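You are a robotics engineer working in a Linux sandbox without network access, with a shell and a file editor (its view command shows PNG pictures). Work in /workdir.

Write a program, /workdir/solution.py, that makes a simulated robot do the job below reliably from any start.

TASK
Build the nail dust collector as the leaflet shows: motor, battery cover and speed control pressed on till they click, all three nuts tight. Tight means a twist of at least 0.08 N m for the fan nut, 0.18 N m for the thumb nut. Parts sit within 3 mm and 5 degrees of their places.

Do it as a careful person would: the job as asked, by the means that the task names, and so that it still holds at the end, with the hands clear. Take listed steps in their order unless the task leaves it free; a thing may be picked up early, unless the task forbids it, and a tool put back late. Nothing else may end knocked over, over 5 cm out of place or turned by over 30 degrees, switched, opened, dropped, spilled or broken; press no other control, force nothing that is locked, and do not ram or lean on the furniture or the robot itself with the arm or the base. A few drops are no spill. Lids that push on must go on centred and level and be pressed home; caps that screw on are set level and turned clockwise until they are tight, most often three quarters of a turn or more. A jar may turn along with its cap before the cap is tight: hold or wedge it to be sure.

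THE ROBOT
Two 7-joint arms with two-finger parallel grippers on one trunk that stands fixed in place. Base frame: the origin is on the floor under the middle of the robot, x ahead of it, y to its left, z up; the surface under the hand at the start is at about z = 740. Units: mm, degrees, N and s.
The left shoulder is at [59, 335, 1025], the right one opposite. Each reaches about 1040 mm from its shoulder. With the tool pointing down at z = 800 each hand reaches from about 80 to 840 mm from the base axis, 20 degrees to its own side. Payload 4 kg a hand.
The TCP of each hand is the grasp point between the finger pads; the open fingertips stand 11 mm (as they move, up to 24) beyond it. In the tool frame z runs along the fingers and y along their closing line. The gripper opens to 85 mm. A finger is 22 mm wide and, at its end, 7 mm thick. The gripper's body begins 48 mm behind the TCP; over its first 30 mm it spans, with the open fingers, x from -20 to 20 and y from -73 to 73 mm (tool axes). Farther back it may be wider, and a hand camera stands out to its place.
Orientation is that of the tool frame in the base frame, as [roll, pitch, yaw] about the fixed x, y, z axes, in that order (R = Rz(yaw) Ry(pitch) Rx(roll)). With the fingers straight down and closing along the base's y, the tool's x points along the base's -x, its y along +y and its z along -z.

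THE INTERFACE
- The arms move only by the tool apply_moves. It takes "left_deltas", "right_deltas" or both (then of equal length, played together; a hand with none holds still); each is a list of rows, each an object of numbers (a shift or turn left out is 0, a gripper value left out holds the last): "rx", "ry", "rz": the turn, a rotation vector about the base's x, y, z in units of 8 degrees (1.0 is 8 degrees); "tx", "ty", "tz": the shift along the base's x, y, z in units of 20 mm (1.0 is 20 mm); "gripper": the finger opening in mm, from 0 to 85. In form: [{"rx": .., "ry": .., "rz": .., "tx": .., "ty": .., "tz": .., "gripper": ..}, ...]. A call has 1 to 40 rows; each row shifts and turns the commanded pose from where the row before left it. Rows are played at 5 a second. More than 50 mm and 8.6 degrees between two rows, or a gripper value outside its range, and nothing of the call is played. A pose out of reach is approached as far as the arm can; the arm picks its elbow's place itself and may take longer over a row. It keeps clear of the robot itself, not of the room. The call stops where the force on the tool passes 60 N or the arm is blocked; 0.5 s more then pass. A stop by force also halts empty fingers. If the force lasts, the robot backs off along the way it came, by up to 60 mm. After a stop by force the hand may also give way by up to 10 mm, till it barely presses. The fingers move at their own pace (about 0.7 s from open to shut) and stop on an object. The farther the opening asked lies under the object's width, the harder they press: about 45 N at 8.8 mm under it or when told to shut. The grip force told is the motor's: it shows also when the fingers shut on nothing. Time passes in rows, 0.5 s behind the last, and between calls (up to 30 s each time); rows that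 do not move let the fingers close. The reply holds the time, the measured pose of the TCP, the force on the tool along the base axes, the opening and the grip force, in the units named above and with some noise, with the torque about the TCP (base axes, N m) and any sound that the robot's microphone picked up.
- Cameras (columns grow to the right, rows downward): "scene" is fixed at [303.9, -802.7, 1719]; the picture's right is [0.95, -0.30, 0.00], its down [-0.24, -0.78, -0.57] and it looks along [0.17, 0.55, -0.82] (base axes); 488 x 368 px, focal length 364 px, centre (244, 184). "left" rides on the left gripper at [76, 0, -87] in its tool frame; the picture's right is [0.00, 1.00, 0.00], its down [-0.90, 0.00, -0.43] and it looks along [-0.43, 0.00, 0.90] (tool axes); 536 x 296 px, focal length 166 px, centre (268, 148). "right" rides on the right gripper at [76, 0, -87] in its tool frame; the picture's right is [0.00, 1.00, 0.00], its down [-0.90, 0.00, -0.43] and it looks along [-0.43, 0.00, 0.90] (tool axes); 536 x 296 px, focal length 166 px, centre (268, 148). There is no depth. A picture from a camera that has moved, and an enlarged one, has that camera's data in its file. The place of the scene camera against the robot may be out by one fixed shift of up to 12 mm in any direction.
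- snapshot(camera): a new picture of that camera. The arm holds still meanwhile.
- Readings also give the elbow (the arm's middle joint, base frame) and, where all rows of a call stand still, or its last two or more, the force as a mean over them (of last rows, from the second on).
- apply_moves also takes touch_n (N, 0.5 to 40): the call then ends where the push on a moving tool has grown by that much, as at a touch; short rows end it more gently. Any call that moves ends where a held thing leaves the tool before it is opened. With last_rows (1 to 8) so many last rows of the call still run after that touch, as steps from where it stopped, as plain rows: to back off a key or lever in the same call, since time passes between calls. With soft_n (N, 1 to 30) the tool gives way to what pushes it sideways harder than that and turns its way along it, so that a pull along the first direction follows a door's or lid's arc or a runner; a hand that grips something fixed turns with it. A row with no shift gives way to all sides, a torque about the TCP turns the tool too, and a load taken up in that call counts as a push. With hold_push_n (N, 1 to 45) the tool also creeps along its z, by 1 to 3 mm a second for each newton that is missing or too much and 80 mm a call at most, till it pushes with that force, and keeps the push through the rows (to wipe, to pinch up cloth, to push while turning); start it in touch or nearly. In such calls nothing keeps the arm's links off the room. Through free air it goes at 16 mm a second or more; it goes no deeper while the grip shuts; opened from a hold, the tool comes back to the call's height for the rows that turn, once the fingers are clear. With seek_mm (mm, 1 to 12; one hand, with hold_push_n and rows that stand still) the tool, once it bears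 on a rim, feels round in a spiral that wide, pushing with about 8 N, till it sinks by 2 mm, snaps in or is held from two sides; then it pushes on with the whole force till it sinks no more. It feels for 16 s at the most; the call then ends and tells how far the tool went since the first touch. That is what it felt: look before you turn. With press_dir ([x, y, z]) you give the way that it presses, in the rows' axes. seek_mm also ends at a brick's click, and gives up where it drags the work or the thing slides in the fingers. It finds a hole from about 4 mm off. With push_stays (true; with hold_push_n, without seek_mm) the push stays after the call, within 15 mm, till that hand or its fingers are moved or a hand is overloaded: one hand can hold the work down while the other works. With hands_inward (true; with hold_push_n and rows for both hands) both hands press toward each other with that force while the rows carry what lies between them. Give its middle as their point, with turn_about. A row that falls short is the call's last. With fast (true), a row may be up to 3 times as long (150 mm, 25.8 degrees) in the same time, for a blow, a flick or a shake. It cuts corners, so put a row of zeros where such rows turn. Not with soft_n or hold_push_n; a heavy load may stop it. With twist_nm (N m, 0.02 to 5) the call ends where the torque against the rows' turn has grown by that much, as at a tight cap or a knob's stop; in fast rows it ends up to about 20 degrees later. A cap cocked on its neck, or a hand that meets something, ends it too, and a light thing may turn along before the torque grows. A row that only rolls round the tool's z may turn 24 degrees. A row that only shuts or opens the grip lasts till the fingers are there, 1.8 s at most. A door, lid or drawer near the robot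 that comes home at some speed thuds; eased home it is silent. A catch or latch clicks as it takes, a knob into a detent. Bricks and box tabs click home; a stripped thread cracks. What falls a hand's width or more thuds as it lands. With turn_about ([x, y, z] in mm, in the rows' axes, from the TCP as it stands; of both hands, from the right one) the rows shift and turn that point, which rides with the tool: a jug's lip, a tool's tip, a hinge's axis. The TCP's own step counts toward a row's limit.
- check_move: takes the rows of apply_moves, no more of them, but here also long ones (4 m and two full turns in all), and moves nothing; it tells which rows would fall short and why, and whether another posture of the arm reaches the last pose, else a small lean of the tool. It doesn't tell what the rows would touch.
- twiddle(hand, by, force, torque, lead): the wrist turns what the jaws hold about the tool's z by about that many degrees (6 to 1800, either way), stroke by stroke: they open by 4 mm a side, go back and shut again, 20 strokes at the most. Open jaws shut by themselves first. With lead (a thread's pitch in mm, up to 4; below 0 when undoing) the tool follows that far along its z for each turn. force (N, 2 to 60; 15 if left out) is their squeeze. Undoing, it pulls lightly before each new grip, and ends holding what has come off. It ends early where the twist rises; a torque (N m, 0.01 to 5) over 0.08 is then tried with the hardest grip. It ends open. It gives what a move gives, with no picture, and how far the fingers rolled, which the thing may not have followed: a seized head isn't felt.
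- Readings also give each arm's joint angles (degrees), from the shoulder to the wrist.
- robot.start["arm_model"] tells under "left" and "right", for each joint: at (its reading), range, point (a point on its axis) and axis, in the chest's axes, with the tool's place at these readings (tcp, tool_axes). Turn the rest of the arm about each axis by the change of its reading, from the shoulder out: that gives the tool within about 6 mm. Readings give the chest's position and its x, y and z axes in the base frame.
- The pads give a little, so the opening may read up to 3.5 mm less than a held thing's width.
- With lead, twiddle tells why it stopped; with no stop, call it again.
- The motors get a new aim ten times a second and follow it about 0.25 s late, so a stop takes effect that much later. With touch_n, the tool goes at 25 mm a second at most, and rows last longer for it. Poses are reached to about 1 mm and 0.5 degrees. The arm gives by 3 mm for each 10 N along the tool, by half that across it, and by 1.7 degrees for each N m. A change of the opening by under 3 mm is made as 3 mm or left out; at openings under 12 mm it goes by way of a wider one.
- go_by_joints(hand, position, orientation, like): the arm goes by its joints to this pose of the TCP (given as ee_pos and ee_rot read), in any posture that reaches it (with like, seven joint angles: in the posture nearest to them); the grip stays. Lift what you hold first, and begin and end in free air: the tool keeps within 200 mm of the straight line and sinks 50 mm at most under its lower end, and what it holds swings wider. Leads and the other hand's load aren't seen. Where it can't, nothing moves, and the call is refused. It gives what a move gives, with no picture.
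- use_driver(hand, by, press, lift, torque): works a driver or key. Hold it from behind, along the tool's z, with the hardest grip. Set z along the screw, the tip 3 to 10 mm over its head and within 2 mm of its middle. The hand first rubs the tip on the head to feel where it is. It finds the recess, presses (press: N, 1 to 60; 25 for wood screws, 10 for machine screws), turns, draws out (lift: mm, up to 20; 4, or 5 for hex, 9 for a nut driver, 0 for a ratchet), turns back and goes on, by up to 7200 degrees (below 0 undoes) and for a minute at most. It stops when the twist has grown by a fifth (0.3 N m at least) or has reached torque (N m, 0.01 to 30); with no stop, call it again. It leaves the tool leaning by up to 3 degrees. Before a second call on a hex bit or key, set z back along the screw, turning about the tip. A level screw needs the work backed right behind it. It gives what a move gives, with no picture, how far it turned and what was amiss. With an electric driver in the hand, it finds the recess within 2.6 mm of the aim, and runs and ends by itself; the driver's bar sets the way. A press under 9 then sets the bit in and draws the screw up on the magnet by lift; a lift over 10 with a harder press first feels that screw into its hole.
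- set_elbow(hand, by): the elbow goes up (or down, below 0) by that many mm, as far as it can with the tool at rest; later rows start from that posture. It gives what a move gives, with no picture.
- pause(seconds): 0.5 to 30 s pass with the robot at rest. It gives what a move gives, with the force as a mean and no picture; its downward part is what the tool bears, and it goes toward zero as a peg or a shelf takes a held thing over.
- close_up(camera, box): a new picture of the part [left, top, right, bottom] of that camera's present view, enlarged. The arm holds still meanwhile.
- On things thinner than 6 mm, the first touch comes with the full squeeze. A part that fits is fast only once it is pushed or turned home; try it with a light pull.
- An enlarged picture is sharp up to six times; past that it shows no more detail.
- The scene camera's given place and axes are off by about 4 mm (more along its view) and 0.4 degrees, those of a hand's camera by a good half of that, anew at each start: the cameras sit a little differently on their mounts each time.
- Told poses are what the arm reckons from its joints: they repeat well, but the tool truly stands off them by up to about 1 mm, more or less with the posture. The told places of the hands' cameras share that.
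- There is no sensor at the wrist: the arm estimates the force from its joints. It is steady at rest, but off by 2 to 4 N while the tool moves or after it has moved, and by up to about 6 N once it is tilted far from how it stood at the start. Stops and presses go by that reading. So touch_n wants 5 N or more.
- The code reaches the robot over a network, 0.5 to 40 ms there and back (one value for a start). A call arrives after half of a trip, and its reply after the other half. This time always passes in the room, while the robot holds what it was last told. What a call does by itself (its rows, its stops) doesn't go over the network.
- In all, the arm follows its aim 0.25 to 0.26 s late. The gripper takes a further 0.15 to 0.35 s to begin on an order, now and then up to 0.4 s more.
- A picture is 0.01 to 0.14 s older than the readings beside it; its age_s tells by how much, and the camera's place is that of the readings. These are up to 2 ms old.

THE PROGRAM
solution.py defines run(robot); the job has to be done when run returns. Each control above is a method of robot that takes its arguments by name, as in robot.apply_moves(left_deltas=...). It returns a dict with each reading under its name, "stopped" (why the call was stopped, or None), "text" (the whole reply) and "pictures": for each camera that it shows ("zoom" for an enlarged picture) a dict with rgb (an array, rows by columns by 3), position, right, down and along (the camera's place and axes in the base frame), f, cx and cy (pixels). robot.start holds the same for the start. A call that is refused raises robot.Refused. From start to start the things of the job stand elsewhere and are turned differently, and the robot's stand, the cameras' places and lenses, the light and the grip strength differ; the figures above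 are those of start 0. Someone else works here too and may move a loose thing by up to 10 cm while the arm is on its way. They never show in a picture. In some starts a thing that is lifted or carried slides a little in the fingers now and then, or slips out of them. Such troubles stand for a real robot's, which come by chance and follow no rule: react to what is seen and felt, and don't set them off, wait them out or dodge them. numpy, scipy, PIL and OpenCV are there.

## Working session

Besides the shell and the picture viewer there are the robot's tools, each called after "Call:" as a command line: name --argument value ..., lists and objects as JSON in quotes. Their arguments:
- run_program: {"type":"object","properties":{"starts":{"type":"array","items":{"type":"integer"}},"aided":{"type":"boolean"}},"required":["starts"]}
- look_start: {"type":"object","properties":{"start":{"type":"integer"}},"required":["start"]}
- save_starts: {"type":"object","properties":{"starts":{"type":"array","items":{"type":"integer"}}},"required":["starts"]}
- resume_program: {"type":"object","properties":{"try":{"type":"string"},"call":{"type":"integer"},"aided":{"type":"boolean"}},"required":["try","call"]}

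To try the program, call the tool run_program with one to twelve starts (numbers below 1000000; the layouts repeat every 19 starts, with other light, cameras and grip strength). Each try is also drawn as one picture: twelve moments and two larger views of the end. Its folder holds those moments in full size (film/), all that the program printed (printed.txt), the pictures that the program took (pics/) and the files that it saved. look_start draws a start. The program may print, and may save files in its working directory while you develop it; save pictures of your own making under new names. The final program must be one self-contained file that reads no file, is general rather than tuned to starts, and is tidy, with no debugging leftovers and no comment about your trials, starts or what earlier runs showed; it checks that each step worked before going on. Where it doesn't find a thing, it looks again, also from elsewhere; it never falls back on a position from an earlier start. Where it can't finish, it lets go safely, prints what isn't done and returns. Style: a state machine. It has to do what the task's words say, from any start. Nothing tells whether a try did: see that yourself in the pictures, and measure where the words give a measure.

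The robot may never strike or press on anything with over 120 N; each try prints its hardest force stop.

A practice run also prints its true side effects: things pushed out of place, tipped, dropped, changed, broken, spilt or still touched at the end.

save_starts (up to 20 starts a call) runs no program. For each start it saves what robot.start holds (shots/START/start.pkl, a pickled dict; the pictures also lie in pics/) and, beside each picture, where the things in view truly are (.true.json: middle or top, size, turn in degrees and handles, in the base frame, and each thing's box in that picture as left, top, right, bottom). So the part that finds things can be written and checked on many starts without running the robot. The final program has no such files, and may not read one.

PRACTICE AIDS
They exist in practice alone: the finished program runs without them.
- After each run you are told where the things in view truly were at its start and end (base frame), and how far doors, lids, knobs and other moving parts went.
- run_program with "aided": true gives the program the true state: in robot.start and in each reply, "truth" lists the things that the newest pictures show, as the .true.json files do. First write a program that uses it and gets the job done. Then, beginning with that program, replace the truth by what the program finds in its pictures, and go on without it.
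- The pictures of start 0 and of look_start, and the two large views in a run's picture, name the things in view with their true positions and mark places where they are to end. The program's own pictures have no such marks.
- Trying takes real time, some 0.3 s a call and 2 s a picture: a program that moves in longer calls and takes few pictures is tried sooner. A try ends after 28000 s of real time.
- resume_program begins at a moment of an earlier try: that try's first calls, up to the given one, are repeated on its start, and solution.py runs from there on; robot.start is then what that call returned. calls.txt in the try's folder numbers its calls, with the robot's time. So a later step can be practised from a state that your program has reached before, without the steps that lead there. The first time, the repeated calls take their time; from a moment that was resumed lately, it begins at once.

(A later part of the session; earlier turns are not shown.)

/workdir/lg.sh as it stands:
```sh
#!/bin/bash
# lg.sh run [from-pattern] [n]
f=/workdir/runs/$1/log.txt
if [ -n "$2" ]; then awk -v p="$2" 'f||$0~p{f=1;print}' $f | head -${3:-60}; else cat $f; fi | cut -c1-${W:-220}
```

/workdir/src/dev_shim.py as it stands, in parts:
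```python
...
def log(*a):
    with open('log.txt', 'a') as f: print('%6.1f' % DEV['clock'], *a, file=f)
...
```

```bash
cd /workdir
echo "--- 7"; W=200 ./lg.sh 023_start7 "== INSERT" 26; echo "--- 2"; W=200 ./lg.sh 023_start2 "== SET_DOWN" 16; echo "--- 1"; grep -B7 -m1 "REFUSED" runs/023_start1/log.txt | cut -c1-200; echo "--- 11"; grep -B12 -m1 "REFUSED" runs/023_start11/log.txt | cut -c1-220
```

```text
--- 7
 180.5 == INSERT 0 fan motor
 182.4    #90 l apply 6r d(-0.1 -0.0 -108.0 rz0)  -> [590.   33.5 794.4] yaw -45.3 ln 0.1 F [ 0.7 -0.2 -0.1] Mz 0.16 w 35.5/31   
 183.5    #91 l apply 3r d(0.0 0.0 0.0 rz0)  -> [590.   33.6 794.6] yaw -45.3 ln 0.1 F [ 0.7 -0.3 -0.9] Mz 0.14 w 35.5/30   
 183.5   FIT inhand fan motor v19 sup 0.88 seen 0.73 d [-0.19, 0.26, -0.14] [-0.0, 0.2, -0.0] at [590.   33.3 764.3] yaw 149.7 | truth-fit [0.1, 1.6, 0.2] tilt 0 yaw -30.0 z [764.0, 808.0]
 183.5   SLIDE fan motor False [0.09, -0.03, -0.21] [-0.0, 0.2, -0.0]
 184.6    #93 l apply 2r d(-0.1 -0.2 -5.0 rz0)  -> [590.1  33.5 788.8] yaw -45.3 ln 0.0 F [ 1.  -1.4 -0.6] Mz 0.23 w 35.5/30   
 185.5    #94 l apply 2r d(-0.2 -0.1 -4.0 rz0)  -> [590.   33.9 785. ] yaw -44.8 ln 0.0 F [ 0.7 -1.2  1. ] Mz 0.30 w 35.5/31   
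 187.4    #95 l apply 6r d(0.0 0.0 -14.6 rz0) {'touch_n': 7} -> [590.   33.2 777.8] yaw -44.8 ln 0.1 F [-0.1 -0.7  1.4] Mz 0.23 w 35.5/31  STOP:stopped in row 6 (left hand): the force on the tool chan
 187.4 == PRESS 0 fan motor
 189.4    #96 l apply 7r d(0.0 0.0 0.0 rz0) {'hold_push_n': 20} -> [590.3  33.  777.5] yaw -44.8 ln 0.2 F [-6.   2.5 19. ] Mz 0.22 w 35.5/31   
 191.3    #97 l apply 7r d(0.0 0.0 0.0 rz0) {'hold_push_n': 32} -> [591.   32.9 776.4] yaw -44.7 ln 0.3 F [-9.4  5.9 31.6] Mz 0.23 w 35.5/30   
 193.2    #98 l apply 7r d(0.0 0.0 0.0 rz0) {'hold_push_n': 45} -> [591.   32.9 776.4] yaw -44.7 ln 0.3 F [-13.8   8.6  44.1] Mz 0.24 w 35.5/31   
 193.9    #99 l apply 1r d(0.0 0.0 -1.5 rz0)  -> [591.   32.9 776.4] yaw -44.7 ln 0.3 F [-14.9   9.3  47.2] Mz 0.26 w 35.5/31   
 195.0    #100 l apply 3r d(0.0 0.0 0.0 rz0)  -> [591.   32.9 776.4] yaw -44.7 ln 0.3 F [-14.8   9.4  47.1] Mz 0.24 w 35.5/30   
 195.7    #101 l apply 1r d(0.0 0.0 -1.5 rz0)  -> [591.   32.9 776.4] yaw -44.7 ln 0.3 F [-15.4   9.7  48.7] Mz 0.24 w 35.5/30   
 196.8    #102 l apply 3r d(0.0 0.0 0.0 rz0)  -> [591.   32.9 776.4] yaw -44.7 ln 0.3 F [-15.5   9.7  48.8] Mz 0.28 w 35.5/31   
 197.5    #103 l apply 1r d(0.0 0.0 -1.5 rz0)  -> [591.   32.8 776.4] yaw -44.7 ln 0.3 F [-16.5  10.3  51.9] Mz 0.24 w 35.5/31   
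 198.6    #104 l apply 3r d(0.0 0.0 0.0 rz0)  -> [591.   32.8 776.4] yaw -44.7 ln 0.3 F [-16.6  10.3  51.9] Mz 0.26 w 35.5/31   
 199.4    #105 l apply 1r d(0.0 0.0 -1.5 rz0)  -> [591.   32.8 776.4] yaw -44.7 ln 0.3 F [-17.2  10.6  53.5] Mz 0.25 w 35.5/30   
 200.5    #106 l apply 3r d(0.0 0.0 0.0 rz0)  -> [591.   32.8 776.4] yaw -44.7 ln 0.3 F [-17.2  10.7  53.5] Mz 0.24 w 35.5/30   
 202.4    #107 l apply 7r d(0.0 0.0 0.0 rz0) {'hold_push_n': 3} -> [590.3  33.  776.8] yaw -44.8 ln 0.2 F [ 1.  -1.2  3. ] Mz 0.19 w 35.5/30   
 202.4 !! TROUBLE Trouble there was no click under the fan motor
 202.4 == RECOVER 0 fan motor
 204.7    #108 l apply 9r d(0.0 0.0 45.0 rz0) {'touch_n': 10} -> [589.5  33.3 821.4] yaw -44.8 ln 0.0 F [ 1.1 -0.2 -1.2] Mz 0.11 w 35.5/31   
 204.7 == CARRY 0 fan motor
 206.3    #109 l apply 4r d(0.0 0.0 82.1 rz0)  -> [589.1  33.3 902.7] yaw -44.8 ln 0.1 F [ 0.6 -1.1 -0.9] Mz 0.15 w 35.5/30   
--- 2
 139.4 == SET_DOWN 0 fan motor
 140.8    #65 l apply 3r d(0.0 0.0 -63.3 rz0)  -> [357.2 298.3 837.4] yaw -0.0 ln 45.1 F [ 0.5 -0.4  0.8] Mz 0.07 w 36.0/43   
 142.1    #66 l apply 4r d(0.0 0.0 -48.0 rz0)  -> [356.7 298.1 789.7] yaw 0.0 ln 45.0 F [ 0.5 -1.   0.7] Mz -0.09 w 36.0/43   
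 143.2    #67 l apply 3r d(0.0 0.0 0.0 rz0)  -> [356.7 298.1 790. ] yaw -0.0 ln 45.0 F [ 0.5 -1.   0.5] Mz -0.08 w 36.0/42   
 143.2   FIT inhand fan motor v14 sup 0.79 seen 0.76 d [0.36, -0.02, -0.46] [-0.0, -1.0, -0.0] at [348.2 298.1 762.7] yaw -180.0 | truth-fit [-0.6, -0.1, 0.8] tilt 0 yaw 0.0 z [762.0, 807.0]
 143.2   SLIDE fan motor True [4.06, 0.03, -5.72] [-0.0, -11.2, 0.0]
 145.1    #69 l apply 4r d(-5.8 0.0 -14.5 rz-0)  -> [351.5 298.3 775.4] yaw -0.0 ln 33.7 F [-0.3 -1.2 -0.7] Mz -0.01 w 36.0/43   
 146.4    #70 l apply 9r d(0.0 0.0 -18.0 rz0) {'touch_n': 6} -> [351.5 298.4 771.7] yaw 0.0 ln 33.8 F [-0.4 -0.6  2. ] Mz 0.12 w 36.0/43  STOP:stopped in row 4 (left hand): the force on the tool chang
 146.4 !! TROUBLE Trouble the part did not come down on the table
 146.4 == RECOVER 0 fan motor
 148.7    #71 l apply 9r d(0.0 0.0 45.0 rz0) {'touch_n': 10} -> [351.5 298.4 817.3] yaw -0.0 ln 33.7 F [ 1.  -0.8 -0.9] Mz -0.14 w 36.0/43   
 148.7 == CARRY 0 fan motor
 150.3    #72 l apply 4r d(0.0 0.0 80.4 rz0)  -> [350.9 298.2 897.2] yaw 0.0 ln 33.8 F [-0.3 -1.1 -1.1] Mz -0.25 w 36.0/43   
 151.0    #73 l go_by   -> [351.3 298.3 897.2] yaw 0.0 ln 33.8 F [ 0.1 -1.2 -1.1] Mz -0.20 w 36.0/43 q[ 3 34 -1 99 -2 80 -3]  
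 152.1    #74 l apply 3r d(0.0 0.0 0.0 rz0)  -> [351.2 298.3 897.2] yaw 0.0 ln 33.8 F [ 0.1 -1.1 -1.1] Mz -0.20 w 36.0/43   
 152.1   REVIEW  ['v15'] cpu 0.4
--- 1
 395.0    #223 l apply 12r d(0.0 0.0 3.2 rz288)  -> [589.5  83.5 805.2] yaw 119.3 ln 0.3 F [ 0.4 -0.6 -1.2] Mz -0.10 w 32.8/0   
 395.8    #224 l apply 1r d(0.0 0.0 0.0 rz-0)  -> [589.3  83.8 804.6] yaw 119.1 ln 0.2 F [ 0.2  0.  -1.3] Mz -0.05 w 32.8/0   
 397.1    #225 l apply 2r d(0.0 0.0 0.0 rz0) g15  -> [589.4  83.8 804.8] yaw 119.1 ln 0.2 F [ 0.6 -0.2 -0.8] Mz -0.12 w 25.2/32   
 397.8    #226 l apply 1r d(0.0 0.0 -1.5 rz0)  -> [589.4  83.8 804.8] yaw 119.1 ln 0.2 F [ 0.  -0.1  1.4] Mz -0.11 w 25.2/33   
 399.2    #227 l apply 36r d(0.0 0.0 -0.8 rz-288) {'twist_nm': 0.28} -> [589.4  83.8 804.7] yaw 100.4 ln 0.3 F [-0.2 -0.9  1.1] Mz -0.05 w 25.2/33  STOP:stopped in row 3 (left hand): the torque grew b
 400.0    #228 l apply 1r d(0.0 0.0 0.0 rz0)  -> [589.4  83.8 804.7] yaw 100.4 ln 0.3 F [-0.1 -0.8  0.5] Mz -0.07 w 25.2/32   
 401.3    #229 l apply 2r d(0.0 0.0 0.0 rz0) g33  -> [589.4  83.8 804.7] yaw 100.4 ln 0.3 F [ 0.3 -1.1  0.3] Mz -0.07 w 33.2/0   
 401.3    #230 apply_moves REFUSED row 1 steps farther than a row can; nothing moved
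--- 11
 159.1 == GRASP 0 fan motor
 160.9    #67 r apply 4r d(0.0 0.0 -75.4 rz0) g48  -> [429.7 224.4 821.6] yaw -175.9 ln 44.9 F [2.1 2.9 0.2] Mz -0.40 w 48.5/0   
 162.0    #68 r apply 3r d(0.0 0.0 0.0 rz0)  -> [430.  224.3 822. ] yaw -176.0 ln 44.9 F [2.1 2.9 0.3] Mz -0.40 w 48.5/0   
 162.0   FIT  fan motor v14 sup 0.78 seen 0.86 d [0.0, -0.57, 0.28] [-0.7, 0.0, -0.0] at [456.7 226.6 758. ] yaw 175.2 | truth-fit [-0.2, -0.9, 0.0] tilt 90 yaw -85.0 z [735.0, 782.0]
 163.1    #70 r apply 2r d(-0.3 0.2 -15.0 rz1)  -> [429.2 224.1 806.5] yaw -175.5 ln 44.9 F [1.7 2.6 0.3] Mz -0.35 w 48.5/0   
 165.2    #71 r apply 8r d(0.0 0.0 -39.7 rz0) {'touch_n': 9} -> [429.7 224.4 766.7] yaw -175.5 ln 44.9 F [1.4 2.6 1.8] Mz -0.34 w 48.5/0   
 166.5    #72 r apply 2r d(0.0 0.0 0.0 rz0) g26  -> [429.7 224.5 766.8] yaw -175.5 ln 44.9 F [1.4 2.7 2.2] Mz -0.33 w 36.0/32   
 167.6    #73 r apply 3r d(0.0 0.0 0.0 rz0)  -> [429.7 224.4 766.8] yaw -175.5 ln 44.9 F [1.4 2.7 2.6] Mz -0.33 w 36.0/31   
 167.6   FIT inhand fan motor v15 sup 0.93 seen 0.59 d [0.46, -0.09, -0.99] [0.0, 1.2, -0.0] at [455.4 226.4 757.8] yaw -178.6 | truth-fit [1.0, 0.3, -0.3] tilt 90 yaw -85.0 z [735.0, 781.0]
 169.2    #75 r apply 4r d(0.0 0.0 39.7 rz0)  -> [429.4 223.9 805.9] yaw -175.6 ln 44.8 F [ 0.4  1.3 -2.1] Mz -0.22 w 36.0/32   
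 169.2 == CARRY 0 fan motor
 170.6    #76 r apply 4r d(0.0 0.0 93.8 rz0)  -> [430.3 223.9 901. ] yaw -175.5 ln 44.8 F [ 0.   1.9 -0.9] Mz -0.20 w 36.0/32   
 170.6    #77 go_by_joints REFUSED it found no way there; nothing moved
```

```bash
cd /workdir && cat > v/snaps.py <<'E'
import sys,glob,re
for f in sorted(glob.glob('runs/02[23]_start*/log.txt')):
    L=open(f).read().splitlines()
    for i,l in enumerate(L):
        if '== PRESS' in l:
            rows=[]
            for m in L[i-1:i+14]:
                if '==' in m and 'PRESS' not in m: break
                g=re.search(r'-> \[\s*([\d.-]+)\s+([\d.-]+)\s+([\d.-]+)\s*\].*F \[\s*([\d.-]+)\s+([\d.-]+)\s+([\d.-]+)\s*\]',m)
                if g: rows.append('%s/%.0f%s'%(g.group(3),float(g.group(6)),'*'+m.split('heard:')[1] if 'heard' in m else ''))
            print(f[5:16],l.split('PRESS')[1][:14],' '.join(rows[:6]),rows[-2:] if len(rows)>6 else '')
E
python3 v/snaps.py | awk '{k=$1 $2; if (c[k]++<3) print}'; grep -h "heard" runs/023_start{2,7,10}/log.txt | cut -c1-60,150-260 | head; grep -n -i "heard\|snap" runs/023_start7/calls.txt | head -5; echo; grep -B14 -m1 "SET_DOWN" runs/023_start2/log.txt | grep "FIT\|MOVE" | cut -c1-220
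```

```text
022_start14  0 fan motor 777.8/1 777.5/20 776.1/31* snap  
023_start1/  0 fan motor 778.3/-0 778.1/19 775.5/32* snap  775.5/3 
023_start10  0 fan motor 779.9/-1 777.3/19 777./31 775.9/46 775.9/47 775.8/47 ['775.8/53', '776.1/2']
023_start10  0 fan motor 777.7/-0 777.5/19 777.3/31 775.9/44 775.9/48 775.8/47 ['775.8/53', '776.1/2']
023_start10  0 fan motor 780.2/-2 777.5/19 777.3/31 775.9/43 775.8/46 775.8/46 ['775.8/52', '776./2']
023_start2/  0 fan motor 778.1/2 777.9/19 777.8/32 775.8/44* snap  776./2* pop  
023_start6/  0 fan motor 778.8/4 778.6/19 778.5/32 775.8/45* snap  775.9/1 
023_start6/  6 battery cov 824.5/2 824.1/20 823.2/31* snap  823.2/3 
023_start6/  7 speed contr 810.6/1 809.4/20* snap  809.5/3 
023_start7/  0 fan motor 777.8/1 777.5/19 776.4/32 776.4/44 776.4/47 776.4/47 ['776.4/54', '776.8/3']
023_start7/  0 fan motor 777.8/2 777.6/19 776.5/31 776.5/45 776.5/46 776.5/46 ['776.5/54', '776.9/1']
023_start7/  0 fan motor 778.3/-0 778./19 776.7/31 776.7/43 776.7/46 776.7/46 ['776.7/52', '776.6/3']
 255.9    #156 r apply 7r d(0.0 0.0 0.0 rz0) {'hold_push_n':ard: snap 
 257.8    #157 r apply 7r d(0.0 0.0 0.0 rz0) {'hold_push_n': 
 608.2    #454 l apply 7r d(0.0 0.0 0.0 rz0) {'hold_push_n':  heard: snap 
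 610.1    #455 l apply 7r d(0.0 0.0 0.0 rz0) {'hold_push_n':ard: pop 

 120.0   FIT  fan motor v11 sup 0.72 seen 0.84 d [0.0, -0.92, -0.08] [-1.9, 0.0, 0.0] at [431.9 434.  758. ] yaw 3.3 | truth-fit [1.3, -0.4, 0.0] tilt 90 yaw 15.0 z [740.0, 776.0]
 125.8   FIT inhand fan motor v12 sup 0.75 seen 0.74 d [-2.6, -0.04, 5.88] [0.0, 10.3, -0.0] at [428.7 432.7 757.1] yaw -165.1 | truth-fit [4.8, 1.0, 4.8] tilt 90 yaw 104.0 z [740.0, 776.0]
```

```bash
cd /workdir && grep -h "SLIDE" runs/023_start*/log.txt | awk '{$1="";print}' | cut -c1-90 | sort | head -70
```

```text
 SLIDE battery False [-0.45, -0.1, 0.57] [-0.0, 0.1, 0.0]
 SLIDE battery False [0.02, -0.06, 0.05] [0.0, 0.1, 0.0]
 SLIDE battery False [0.38, -0.13, -0.2] [0.0, -0.2, -0.0]
 SLIDE battery False [0.61, 0.21, -1.81] [-0.0, 3.7, 0.0]
 SLIDE battery False [0.62, 0.02, 0.6] [-0.0, -0.2, 0.0]
 SLIDE battery cover False [0.22, -0.04, -0.41] [-0.0, 0.1, -0.0]
 SLIDE fan motor False [-0.01, -0.0, -0.03] [0.0, -0.2, 0.0]
 SLIDE fan motor False [-0.07, 0.0, -0.03] [0.0, 0.2, -0.0]
 SLIDE fan motor False [-0.07, 0.02, -0.13] [-0.0, 0.4, -0.0]
 SLIDE fan motor False [-0.1, -0.02, 0.25] [0.0, -0.0, -0.0]
 SLIDE fan motor False [-0.13, -0.02, 0.3] [0.0, -0.1, -0.0]
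 SLIDE fan motor False [-0.16, -0.02, 0.35] [0.0, -0.0, -0.0]
 SLIDE fan motor False [-0.17, 0.05, 0.27] [0.0, -0.5, 0.0]
 SLIDE fan motor False [-0.19, -0.03, 0.37] [0.0, -0.0, -0.0]
 SLIDE fan motor False [-0.23, 0.06, 0.17] [0.0, 0.0, 0.0]
 SLIDE fan motor False [-0.31, 0.02, -1.01] [0.0, -1.1, 0.0]
 SLIDE fan motor False [-0.34, -0.07, -0.76] [-0.0, -0.7, -0.0]
 SLIDE fan motor False [-0.42, -0.01, -1.21] [-0.0, -0.7, 0.0]
 SLIDE fan motor False [-0.44, -0.02, -1.22] [-0.0, -0.7, -0.0]
 SLIDE fan motor False [-0.51, 0.0, -1.26] [-0.0, -0.6, -0.0]
 SLIDE fan motor False [-0.51, 0.02, -0.78] [-0.0, -0.9, -0.0]
 SLIDE fan motor False [-0.61, 0.05, -1.21] [0.0, -0.3, -0.0]
 SLIDE fan motor False [-0.62, 0.03, -1.18] [0.0, -0.5, -0.0]
 SLIDE fan motor False [-0.63, 0.03, -1.19] [-0.0, -0.3, 0.0]
 SLIDE fan motor False [-0.65, 0.0, -1.19] [0.0, -0.3, -0.0]
 SLIDE fan motor False [-0.7, -0.02, -1.33] [-0.0, -0.8, 0.0]
 SLIDE fan motor False [-0.71, -0.05, -1.38] [0.0, -0.8, 0.0]
 SLIDE fan motor False [-0.79, -0.02, -1.58] [-0.0, -0.7, 0.0]
 SLIDE fan motor False [-0.79, -0.06, -1.24] [-0.0, -0.9, -0.0]
 SLIDE fan motor False [-0.83, 0.02, -1.63] [0.0, -0.5, -0.0]
 SLIDE fan motor False [-0.89, -0.04, -1.76] [0.0, -1.4, -0.0]
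 SLIDE fan motor False [-0.96, -0.04, -1.36] [0.0, -1.0, -0.0]
 SLIDE fan motor False [-0.98, -0.03, -1.46] [-0.0, -0.3, -0.0]
 SLIDE fan motor False [-1.02, -0.04, 0.82] [0.0, 1.5, 0.0]
 SLIDE fan motor False [0.0, -0.02, -0.06] [0.0, -0.1, -0.0]
 SLIDE fan motor False [0.01, 0.01, -0.13] [0.0, 0.1, -0.0]
 SLIDE fan motor False [0.03, -0.01, -0.14] [-0.0, 0.0, -0.0]
 SLIDE fan motor False [0.03, -0.02, -0.09] [0.0, -0.0, 0.0]
 SLIDE fan motor False [0.03, -0.02, -0.15] [-0.0, 0.0, -0.0]
 SLIDE fan motor False [0.04, -0.02, -0.18] [-0.0, 0.1, 0.0]
 SLIDE fan motor False [0.04, -0.04, 0.23] [0.0, -0.6, -0.0]
 SLIDE fan motor False [0.05, -0.04, -0.23] [0.0, 0.2, -0.0]
 SLIDE fan motor False [0.06, -0.02, -0.3] [-0.0, 0.4, -0.0]
 SLIDE fan motor False [0.06, -0.03, -0.26] [-0.0, 0.3, -0.0]
 SLIDE fan motor False [0.07, -0.01, -0.3] [-0.0, 0.3, 0.0]
 SLIDE fan motor False [0.07, -0.03, -0.24] [-0.0, 0.2, 0.0]
 SLIDE fan motor False [0.08, -0.01, -0.27] [0.0, 0.2, -0.0]
 SLIDE fan motor False [0.08, -0.04, -0.23] [-0.0, 0.2, 0.0]
 SLIDE fan motor False [0.09, -0.0, -0.27] [0.0, 0.2, -0.0]
 SLIDE fan motor False [0.09, -0.03, -0.21] [-0.0, 0.2, -0.0]
 SLIDE fan motor False [0.09, 0.0, -0.17] [-0.0, -0.0, 0.0]
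 SLIDE fan motor False [0.1, -0.03, -0.33] [-0.0, 0.3, -0.0]
 SLIDE fan motor False [0.11, -0.01, -0.29] [-0.0, 0.1, 0.0]
 SLIDE fan motor False [0.11, -0.02, -0.34] [0.0, 0.3, 0.0]
 SLIDE fan motor False [0.15, 0.08, 0.11] [-0.0, -1.3, 0.0]
 SLIDE fan motor False [0.21, -0.02, -0.09] [-0.0, -0.3, -0.0]
 SLIDE fan motor False [0.22, 0.02, 0.05] [0.0, -1.1, 0.0]
 SLIDE fan motor False [0.29, 0.03, -0.04] [0.0, -1.3, 0.0]
 SLIDE fan motor False [0.38, 0.09, -0.01] [-0.0, -2.0, 0.0]
 SLIDE fan motor False [0.43, 0.07, 0.01] [-0.0, -2.2, 0.0]
 SLIDE fan motor False [0.83, 0.08, -0.02] [-0.0, -4.6, 0.0]
 SLIDE fan motor False [1.12, 0.11, -1.09] [-0.0, -4.7, 0.0]
 SLIDE fan motor True [3.88, -0.33, -4.87] [0.0, -10.8, -0.0]
 SLIDE fan motor True [3.91, -0.03, -5.41] [0.0, -10.8, 0.0]
 SLIDE fan motor True [4.06, 0.03, -5.72] [-0.0, -11.2, 0.0]
 SLIDE fan nut False [-0.5, 0.05, 1.34] [-0.0, -1.7, -0.0]
 SLIDE fan nut False [0.17, 0.04, -0.29] [0.0, 0.0, -0.0]
 SLIDE fan wheel False [-0.12, 0.03, 0.04] [0.0, 0.0, 0.0]
 SLIDE fan wheel False [-0.19, -0.02, -0.23] [0.0, 0.4, 0.0]
 SLIDE filter False [-0.0, 0.04, 0.02] [-0.0, 0.0, 0.0]
```

```bash
cd /workdir && grep -n "TROUBLE\|SLIDE.*True\|heard\|MOVE" runs/023_start6/log.txt | cut -c1-170 | grep -v "ran into" | sed 's/apply.*->/->/' | head -60
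```

```text
33:  99.7   MOVE left fan motor to [445.  98. 740.] from [451.7 121.9 758. ] lean 45 > 45 w 36 cpu 4.5
48: 138.2 !! TROUBLE Slipped the part slipped out of the fingers
84: 198.1   MOVE right fan motor to [445.  98. 740.] from [450.7 123.7 758. ] lean 45 > 45 w 36 cpu 3.7
111: 238.5   SLIDE fan motor True [3.91, -0.03, -5.41] [0.0, -10.8, 0.0]
114: 241.5 !! TROUBLE Trouble the part did not come down on the table
130: 256.3 !! TROUBLE Trouble the part did not come down on the table
146: 269.4 !! TROUBLE Trouble the part did not come down on the table
162: 282.4 !! TROUBLE Trouble the part did not come down on the table
182: 299.2   MOVE right fan motor final from [445.  98. 740.] lean 0 > 0 w 36 cpu 0.6
214: 333.5    #201 r -> [591.1 -65.  775.8] yaw 45.4 ln 0.1 F [-15.5  -7.2  44.9] Mz -0.02 w 36.0/37   heard: snap 
226: 341.2   MOVE right fan wheel final from [385.3 280.7 740. ] lean 0 > 0 w 30 cpu 0.4
276: 388.2   MOVE right fan nut final from [357.3  27.4 740. ] lean 0 > 0 w 25 cpu 0.1
307: 419.3    #275 r -> [591.1 -65.6 812.7] yaw -117.6 ln 0.3 F [-0.7 -0.5  4.4] Mz -0.07 w 26.0/40   heard: pop 
309: 421.3    #277 r -> [590.8 -65.8 812.6] yaw -117.5 ln 0.3 F [1.2 0.7 0.9] Mz -0.08 w 32.8/0   heard: snap 
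374: 541.9   MOVE right battery final from [ 614.  -491.4  740. ] lean 0 > 0 w 18 cpu 0.7
418: 583.0   MOVE right battery final from [ 431.2 -164.1  740. ] lean 0 > 0 w 18 cpu 0.5
439: 601.4    #389 r go_by   -> [ 470.7 -163.2  949.3] yaw 24.0 ln 0.1 F [1.7 0.8 1.2] Mz -0.07 w 7.1/0 q[22 24  0 95  0 61  2] STOP:stopped (right hand): the held thing 
440: 601.4 !! TROUBLE Slipped the part slipped out of the fingers
450: 606.4   MOVE right battery final from [ 691.9 -123.8  740. ] lean 0 > 0 w 18 cpu 0.2
492: 642.8 !! TROUBLE Trouble there was no room to take the battery
501: 650.1   MOVE right battery to [370.  -2. 749.] from [ 458.6 -177.9  749. ] lean 15 > 15 w 18 cpu 3.3
536: 696.8   MOVE left battery to [370.  -2. 740.] from [370.  -2. 749.] lean 15 > 75 w 18 cpu 2.7
573: 749.2   MOVE right battery final from [370.  -2. 740.] lean 0 > 0 w 18 cpu 0.3
592: 765.8 !! TROUBLE Slipped the part slipped out of the fingers
619: 804.8   MOVE right battery final from [368.5  -4.6 740. ] lean 0 > 0 w 18 cpu 0.3
661: 842.6   MOVE right battery cover final from [ 738.7 -561.2  740. ] lean 0 > 0 w 34 cpu 0.0
691: 872.6    #598 r -> [ 614.9 -189.6  823.2] yaw 0.2 ln 0.2 F [-9.5 -2.6 31.1] Mz -0.12 w 34.4/37   heard: snap 
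703: 879.9   MOVE right speed control final from [365.5 149.5 740. ] lean 0 > 0 w 24 cpu 0.3
727: 900.1   SLIDE speed control True [-2.58, 0.08, 0.44] [-0.0, 6.1, 0.0]
745: 915.8   MOVE right speed control final from [370.  -2. 740.] lean 0 > 0 w 24 cpu 0.3
775: 941.7    #662 r -> [ 543.2 -189.8  809.4] yaw 0.4 ln 0.1 F [-4.5 -1.5 20. ] Mz -0.03 w 24.8/42   heard: snap 
787: 948.8   MOVE right filter final from [ 538.1 -293.3  740. ] lean 0 > 0 w 6 cpu 0.1
829: 985.3   MOVE right filter final from [ 358.4 -333.1  740. ] lean 0 > 0 w 6 cpu 0.0
873:1027.9   MOVE left grille final from [603.3 158.4 740. ] lean 0 > 0 w 6 cpu 0.0
971:1130.8 !! TROUBLE Trouble the grille did not go in
990:1148.6   MOVE left grille final from [595. 223. 740.] lean 0 > 0 w 6 cpu 0.0
1015:1175.9 !! TROUBLE Trouble the housing was not where it had been
```

```bash
cd /workdir && grep "MOVE\|go_by" runs/023_start11/log.txt | sed -n '14,24p' | cut -c1-200; grep -m2 -n "" runs/023_start11/calls.txt | cut -c1-300; sed -n '77p' runs/023_start11/calls.txt | cut -c1-400
```

```text
  91.5    #42 l go_by   -> [550.2   9.5 930. ] yaw -33.3 ln 0.1 F [ 0.8 -0.2  0.5] Mz -0.15 w 85.2/0 q[33 43  0 64  0 73  0]  
  99.5    #45 l go_by   -> [562.3 -14.3 929.5] yaw 86.8 ln 0.2 F [ 0.3 -0.9 -0.1] Mz 0.05 w 85.2/0 q[  34   46    0   58    0   76 -121]  
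 100.6   MOVE left fan motor to [460.9 264.8 758. ] from [394.9 166.5 758. ] lean 5 > 5 w 36 cpu 7.7
 127.9    #48 l go_by   -> [409.5 161.8 897.1] yaw -16.6 ln 4.9 F [ 0.5 -1.  -0.4] Mz 0.03 w 85.2/0 q[ 24  24  -1 106   0  55  -8]  
 138.7    #56 l go_by   -> [ 336.6  166.9 1070.5] yaw -0.1 ln 11.2 F [ 1.2 -1.1  0.9] Mz -0.01 w 48.5/0 q[ 34  -5  -3 108   7  68 -38]  
 150.6    #62 l go_by   -> [299.8 479.6 999.8] yaw -0.1 ln 0.3 F [ 0.3 -1.   1.4] Mz 0.17 w 48.5/0 q[ -8  -1  24 116   0  64  32]  
 150.6   MOVE right fan motor to [460.9 264.8 740. ] from [457. 226. 758.] lean 45 > 45 w 36 cpu 4.2
 154.8    #63 r go_by   -> [ 363.3 -127.9  948.3] yaw 86.3 ln 26.3 F [ 0.5 -1.1 -0.5] Mz 0.12 w 85.2/0 q[ 55  21   2 107  26  66  22]  
 158.0    #64 r go_by   -> [430.  223.7 896.1] yaw -175.8 ln 44.9 F [ 1.1  1.9 -0.2] Mz -0.21 w 85.2/0 q[74 48 -1 80 58 52 72]  
 170.6    #77 go_by_joints REFUSED it found no way there; nothing moved
 170.6    #78 go_by_joints REFUSED it found no way there; nothing moved
1:1 6.0 s go_by_joints
2:2 16.1 s go_by_joints
77 183.5 s apply_moves
```

```bash
cd /workdir && sed -n '873,915p' runs/023_start6/log.txt | cut -c1-215; echo ...; sed -n '966,975p;990,1030p' runs/023_start6/log.txt | grep -v "3r d(0.0 0.0 0.0" | cut -c1-215
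```

```text
1027.9   MOVE left grille final from [603.3 158.4 740. ] lean 0 > 0 w 6 cpu 0.0
1027.9 == SIGHT 10 grille
1030.6    #737 l go_by   -> [444.  207.5 947.9] yaw -45.1 ln 2.2 F [-1.4 -1.3 -1.2] Mz 0.12 w 30.4/0 q[ 22  19   3 103   1  59  26]  
1034.0    #738 l go_by   -> [591.1 -64.8 897. ] yaw -89.5 ln 0.2 F [-0.1 -0.1 -1.9] Mz 0.06 w 30.4/0 q[36 57 -1 42  1 81 53]  
1035.1    #739 l apply 3r d(0.0 0.0 0.0 rz0)  -> [591.2 -64.4 897.2] yaw -89.5 ln 0.2 F [-1.1 -0.4 -1.6] Mz 0.07 w 30.4/0   
1035.1   FIT  housing v141 sup 0.73 seen 0.35 d [-0.56, 2.66, 0.0] [0.0, 0.0, -0.4] at [590.2 -61.7 740. ] yaw -0.0 | truth-fit [0.8, -2.7, 0.2] tilt 0 yaw -90.0 z [740.0, 837.0]
1035.1 == APPROACH 10 grille
1040.3    #741 l go_by   -> [603.3 158.2 897.1] yaw 16.4 ln 0.1 F [ 0.5 -1.6 -1.1] Mz 0.22 w 30.4/0 q[ 18  42   0  72   0  66 -34]  
1041.4    #742 l apply 3r d(0.0 0.0 0.0 rz0)  -> [603.3 158.  897. ] yaw 16.4 ln 0.1 F [ 0.4 -1.7 -1.2] Mz 0.22 w 30.4/0   
1041.4   REVIEW  ['v142'] cpu 0.2
1041.4 == GRASP 10 grille
1042.9    #744 l apply 4r d(0.0 0.0 -94.9 rz0) g18  -> [602.6 158.4 801.3] yaw 16.4 ln 0.1 F [-0.3 -1.1 -0.7] Mz 0.15 w 17.6/0   
1044.0    #745 l apply 3r d(0.0 0.0 0.0 rz0)  -> [603.  158.5 802. ] yaw 16.4 ln 0.1 F [-0.2 -1.1 -0.5] Mz 0.14 w 17.6/0   
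1044.0   FIT  grille v143 sup 0.90 seen 0.78 d [0.27, -0.97, 0.0] [0.0, 0.0, -0.1] at [603.9 157.6 740. ] yaw 16.4 | truth-fit [0.1, 0.4, 0.4] tilt 0 yaw -163.0 z [740.0, 756.0]
1045.0    #747 l apply 2r d(0.5 -0.9 -15.0 rz-0)  -> [603.5 157.1 787.1] yaw 16.4 ln 0.1 F [-0.8 -3.3 -0.6] Mz 0.08 w 17.6/0   
1046.3    #748 l apply 4r d(0.0 0.0 -18.1 rz0) {'touch_n': 9} -> [603.5 158.1 769.1] yaw 16.4 ln 0.1 F [ 0.5 -0.6 -0.8] Mz 0.08 w 17.6/0   
1047.8    #749 l apply 2r d(0.0 0.0 0.0 rz0) g0  -> [603.5 158.2 769.2] yaw 16.4 ln 0.1 F [ 0.1 -2.3  0. ] Mz 0.09 w 6.0/40   
1048.9    #750 l apply 3r d(0.0 0.0 0.0 rz0)  -> [603.6 158.1 769.2] yaw 16.4 ln 0.1 F [ 1.2 -2.  -0.4] Mz 0.08 w 6.0/41   
1048.9   FIT inhand grille v144 sup 0.94 seen 0.59 d [-0.37, 0.04, 0.24] [0.0, 0.1, 0.0] at [603.5 158.  739.8] yaw 16.4 | truth-fit [0.5, -0.0, 0.6] tilt 0 yaw -164.0 z [740.0, 756.0]
1050.5    #752 l apply 2r d(0.0 0.0 18.1 rz0)  -> [604.5 157.3 786.8] yaw 16.4 ln 0.1 F [ 0.7 -1.7 -2.7] Mz 0.25 w 6.0/41   
1050.5 == CARRY 10 grille
1052.0    #753 l apply 5r d(0.0 0.0 114.1 rz0)  -> [603.5 157.8 900.7] yaw 16.4 ln 0.1 F [ 0.  -1.8 -2.5] Mz 0.18 w 6.0/41   
1057.1    #754 l go_by   -> [590.  -61.3 901. ] yaw -89.9 ln 0.2 F [ 0.7 -1.2 -1. ] Mz 0.00 w 6.0/40 q[36 56 -1 43  1 81 53]  
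1058.2    #755 l apply 3r d(0.0 0.0 0.0 rz0)  -> [589.9 -61.4 901.3] yaw -89.8 ln 0.2 F [ 0.1 -1.3 -1.7] Mz -0.01 w 6.0/41   
1058.2   FIT  housing v145 sup 0.19 seen 0.09 d [4.52, 0.51, 0.0] [0.0, 0.0, -1.3] at [594.7 -61.2 740. ] yaw -1.4 | truth-fit [-2.9, -0.3, 1.2] tilt 0 yaw -90.0 z [740.0, 837.0]
1058.2 == INSERT 10 grille
1059.2    #757 l apply 2r d(0.0 0.0 -24.1 rz0)  -> [590.4 -61.4 876.7] yaw -89.8 ln 0.3 F [ 0.  -2.1 -1.9] Mz 0.11 w 6.0/41   
1060.3    #758 l apply 3r d(0.0 0.0 0.0 rz0)  -> [590.4 -61.5 877.2] yaw -89.8 ln 0.2 F [ 0.1 -2.1 -1.8] Mz 0.12 w 6.0/40   
1060.3   FIT inhand grille v146 sup 0.86 seen 0.59 d [-0.38, 0.1, 0.3] [-0.0, -0.0, -0.0] at [590.2 -61.2 847.7] yaw -89.8 | truth-fit [0.7, -0.8, 0.7] tilt 0 yaw 90.0 z [848.0, 865.0]
1060.3   SLIDE grille False [-0.01, 0.06, 0.06] [0.0, -0.2, -0.0]
1062.0    #760 l apply 2r d(-0.2 -0.0 -5.0 rz-0)  -> [590.1 -60.9 872.4] yaw -90.3 ln 0.4 F [ 2.  -3.  -1.6] Mz 0.05 w 6.0/41   
1062.9    #761 l apply 2r d(0.1 -0.6 -4.0 rz0)  -> [590.2 -62.1 867.7] yaw -90.3 ln 0.2 F [ 0.8 -2.2 -2.4] Mz 0.18 w 6.0/41   
1064.3    #762 l apply 10r d(0.0 0.0 -24.0 rz0) {'touch_n': 7} -> [590.5 -62.5 866.2] yaw -90.3 ln 0.1 F [-0.2 -0.6  0.2] Mz 0.18 w 6.0/41  STOP:stopped in row 4 (left hand): the force on the tool changed by as much
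1065.0    #763 l apply 1r d(0.0 0.0 9.9 rz0)  -> [589.6 -61.8 875.1] yaw -90.3 ln 0.2 F [-0.1 -0.5 -3.4] Mz 0.05 w 6.0/41   
1065.9    #764 l apply 2r d(1.5 0.3 -4.0 rz0)  -> [591.4 -61.9 871.7] yaw -89.8 ln 0.1 F [ 0.4 -1.4 -3. ] Mz 0.09 w 6.0/42   
1066.8    #765 l apply 2r d(-0.3 0.4 -4.0 rz-0)  -> [591.3 -61.  868.8] yaw -89.8 ln 0.6 F [ 0.9 -0.7 -3.1] Mz 0.08 w 6.0/40   
1068.2    #766 l apply 10r d(0.0 0.0 -24.0 rz-0) {'touch_n': 7} -> [591.3 -61.7 866.1] yaw -89.9 ln 0.7 F [ 1.2 -0.9 -0.1] Mz -0.02 w 6.0/41  STOP:stopped in row 4 (left hand): the force on the tool changed by as mu
1068.9    #767 l apply 1r d(0.0 0.0 10.0 rz-0)  -> [590.8 -61.7 876.1] yaw -89.8 ln 0.3 F [ 1.2 -2.3 -2.7] Mz 0.11 w 6.0/41   
1069.8    #768 l apply 2r d(-0.2 1.0 -4.0 rz-0)  -> [590.7 -60.5 872.1] yaw -90.3 ln 0.2 F [ 0.2 -2.2 -2. ] Mz 0.15 w 6.0/41   
1070.7    #769 l apply 2r d(-0.1 -0.2 -4.0 rz0)  -> [590.8 -60.7 867.7] yaw -89.9 ln 0.3 F [ 0.4  0.4 -2.5] Mz 0.17 w 6.0/41   
1072.1    #770 l apply 10r d(0.0 0.0 -24.0 rz-0) {'touch_n': 7} -> [591.4 -61.1 866. ] yaw -89.9 ln 0.1 F [-0.8 -2.2 -0.9] Mz 0.24 w 6.0/41  STOP:stopped in row 4 (left hand): the force on the tool changed by as muc
1073.0    #771 l apply 2r d(0.0 0.0 10.1 rz-0)  -> [591.1 -60.8 876.3] yaw -89.9 ln 0.4 F [ 0.5 -2.8 -2.6] Mz 0.05 w 6.0/41   
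1073.9    #772 l apply 2r d(-1.4 0.1 -4.0 rz-0)  -> [589.1 -60.4 872.5] yaw -89.9 ln 0.1 F [ 0.9 -0.9 -2.1] Mz 0.03 w 6.0/40   
...
1126.7    #823 l apply 2r d(0.0 0.0 10.3 rz0)  -> [591.2 -63.1 876.1] yaw -90.2 ln 0.2 F [ 0.1 -0.9 -2.6] Mz 0.15 w 6.0/41   
1127.6    #824 l apply 2r d(0.4 0.5 -4.0 rz0)  -> [591.3 -62.4 871.5] yaw -90.2 ln 0.2 F [ 0.5 -0.9 -2.3] Mz 0.19 w 6.0/41   
1128.5    #825 l apply 2r d(0.3 -0.2 -4.0 rz0)  -> [592.1 -63.  868. ] yaw -89.7 ln 0.3 F [-1.3 -1.1 -2.8] Mz 0.13 w 6.0/41   
1129.8    #826 l apply 10r d(0.0 0.0 -24.0 rz0) {'touch_n': 7} -> [592.3 -62.8 865.8] yaw -89.7 ln 0.3 F [ 1.  -1.6  0.3] Mz 0.16 w 6.0/41  STOP:stopped in row 4 (left hand): the force on the tool changed by as much
1130.8    #827 l apply 2r d(0.0 0.0 10.3 rz0)  -> [591.9 -62.8 876. ] yaw -89.7 ln 0.3 F [-0.1 -1.3 -3.9] Mz 0.20 w 6.0/41   
1130.8 !! TROUBLE Trouble the grille did not go in
1130.8 == RECOVER 10 grille
1130.8 == CARRY 10 grille
1132.0    #828 l apply 2r d(0.0 0.0 25.1 rz0)  -> [592.3 -63.2 901.8] yaw -89.7 ln 0.3 F [-0.4 -2.2 -2.4] Mz 0.11 w 6.0/41   
1135.8    #829 l go_by   -> [594.5 223.4 901.3] yaw 0.0 ln 0.1 F [ 0.9 -0.7 -2.2] Mz 0.15 w 6.0/41 q[ 11  39   0  78   0  63 -11]  
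1148.6   MOVE left grille final from [595. 223. 740.] lean 0 > 0 w 6 cpu 0.0
1148.6 == SIGHT 10 grille
1149.9    #841 l apply 3r d(0.0 0.0 58.1 rz0)  -> [595.1 223.  897.5] yaw -0.1 ln 0.1 F [-0.1 -1.4 -1.7] Mz -0.05 w 18.1/0   
1153.9    #842 l go_by   -> [589.8 -61.7 896.6] yaw -90.0 ln 0.2 F [ 0.8 -1.7 -1.8] Mz 0.17 w 18.1/0 q[36 56 -2 43  2 81 53]  
1155.0   FIT  housing v149 sup 0.63 seen 0.39 d [0.3, 8.31, 0.0] [0.0, 0.0, -0.4] at [590.5 -53.8 740. ] yaw -0.4 | truth-fit [0.7, -7.3, 1.2] tilt 0 yaw -90.0 z [740.0, 837.0]
1155.0 == APPROACH 10 grille
1159.0    #845 l go_by   -> [595.4 223.1 897.3] yaw -0.1 ln 0.2 F [ 0.8 -2.9 -1.5] Mz -0.03 w 18.1/0 q[ 11  39   0  78   0  62 -11]  
1160.2   REVIEW  ['v150'] cpu 0.2
1160.2 == GRASP 10 grille
1161.7    #848 l apply 4r d(0.0 0.0 -94.9 rz0) g18  -> [594.8 222.8 802.1] yaw -0.2 ln 0.1 F [ 0.4 -2.2 -0.5] Mz 0.06 w 18.1/0   
1162.8   FIT  grille v151 sup 0.92 seen 0.77 d [-0.31, -0.27, 0.0] [0.0, 0.0, -0.1] at [594.7 222.7 740. ] yaw -0.1 | truth-fit [0.3, 0.3, 0.4] tilt 0 yaw -180.0 z [740.0, 756.0]
1163.8    #851 l apply 2r d(-0.3 -0.3 -15.0 rz-0)  -> [594.3 223.2 786.6] yaw -0.2 ln 0.1 F [ 0.  -2.5 -1.5] Mz 0.26 w 18.1/0   
1165.1    #852 l apply 4r d(0.0 0.0 -18.1 rz0) {'touch_n': 9} -> [594.6 223.1 769.2] yaw -0.2 ln 0.1 F [-1.4 -0.7 -2.3] Mz 0.12 w 18.1/0   
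1166.6    #853 l apply 2r d(0.0 0.0 0.0 rz0) g0  -> [594.6 223.1 769.3] yaw -0.2 ln 0.1 F [-0.2 -0.8 -0.2] Mz 0.13 w 6.0/40   
1167.7   FIT inhand grille v152 sup 0.94 seen 0.59 d [-0.28, -0.08, 0.28] [0.0, 0.1, 0.0] at [594.4 223.1 739.7] yaw -0.2 | truth-fit [0.6, -0.1, 0.7] tilt 0 yaw 180.0 z [740.0, 756.0]
1169.3    #856 l apply 2r d(0.0 0.0 18.1 rz0)  -> [594.1 222.8 787.1] yaw -0.2 ln 0.1 F [-0.8 -1.6 -3.2] Mz 0.18 w 6.0/41   
1169.3 == CARRY 10 grille
1170.8    #857 l apply 5r d(0.0 0.0 114.2 rz0)  -> [594.4 222.9 901.1] yaw -0.2 ln 0.1 F [ 0.1 -1.2 -2.8] Mz -0.09 w 6.0/41   
1174.8    #858 l go_by   -> [590.8 -53.9 901.2] yaw -90.4 ln 0.2 F [ 0.4 -1.  -1.9] Mz 0.09 w 6.0/41 q[34 55 -4 45  4 80 53]  
1175.9   FIT  housing v153 sup 0.46 seen 0.18 d [-2.37, 6.86, 0.0] [0.0, 0.0, 0.0] at [588.1 -47.7 740. ] yaw -0.1 | truth-fit [2.9, -0.8, 4.0] tilt 0 yaw -90.0 z [740.0, 837.0]
1175.9 !! TROUBLE Trouble the housing was not where it had been
1175.9 == RECOVER 10 grille
1175.9 == CARRY 10 grille
1179.7    #861 l go_by   -> [569.5 -26.8 901.3] yaw -30.1 ln 0.0 F [ 1.1 -2.4 -1.8] Mz 0.03 w 6.0/41 q[35 50  0 56  0 74 -5]  
1180.8   REVIEW  ['v154'] LACK housing cpu 0.2
1180.8   DISCOVER 0.55 ['v154'] LACK housing cpu 0.5
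1180.8 == SET_DOWN 10 grille
1182.6    #864 l apply 3r d(0.0 0.0 -62.0 rz0)  -> [571.1 -29.1 859.9] yaw -29.8 ln 0.8 F [-6.   0.9 27.1] Mz 0.44 w 6.9/41   
1183.8    #865 l apply 4r d(0.0 0.0 -48.0 rz0)  -> [574.9 -32.  861.5] yaw -29.9 ln 2.0 F [-1.3 -0.9  2.6] Mz 0.23 w 6.4/41  STOP:stopped in row 4 (left hand): the force on the tool passed its limit a 
1183.8 !! TROUBLE Trouble the hand ran into something
1183.8 == RECOVER 10 grille
1186.1    #866 l apply 9r d(0.0 0.0 45.0 rz0) {'touch_n': 10} -> [575.3 -31.6 903.4] yaw -29.9 ln 1.7 F [-0.5 -2.4 -3.5] Mz 0.08 w 6.0/41   
1186.1 == CARRY 10 grille
1187.0    #867 l go_by   -> [570.4 -27.5 901.3] yaw -30.0 ln 0.2 F [ 0.5 -2.9 -1.2] Mz 0.14 w 6.0/41 q[34 50 -1 56  0 74 -5]  
```

```bash
cd /workdir && python3 sh.py 2 1.4 023_start6:141,149,145,153
```

```text
(no output)
```

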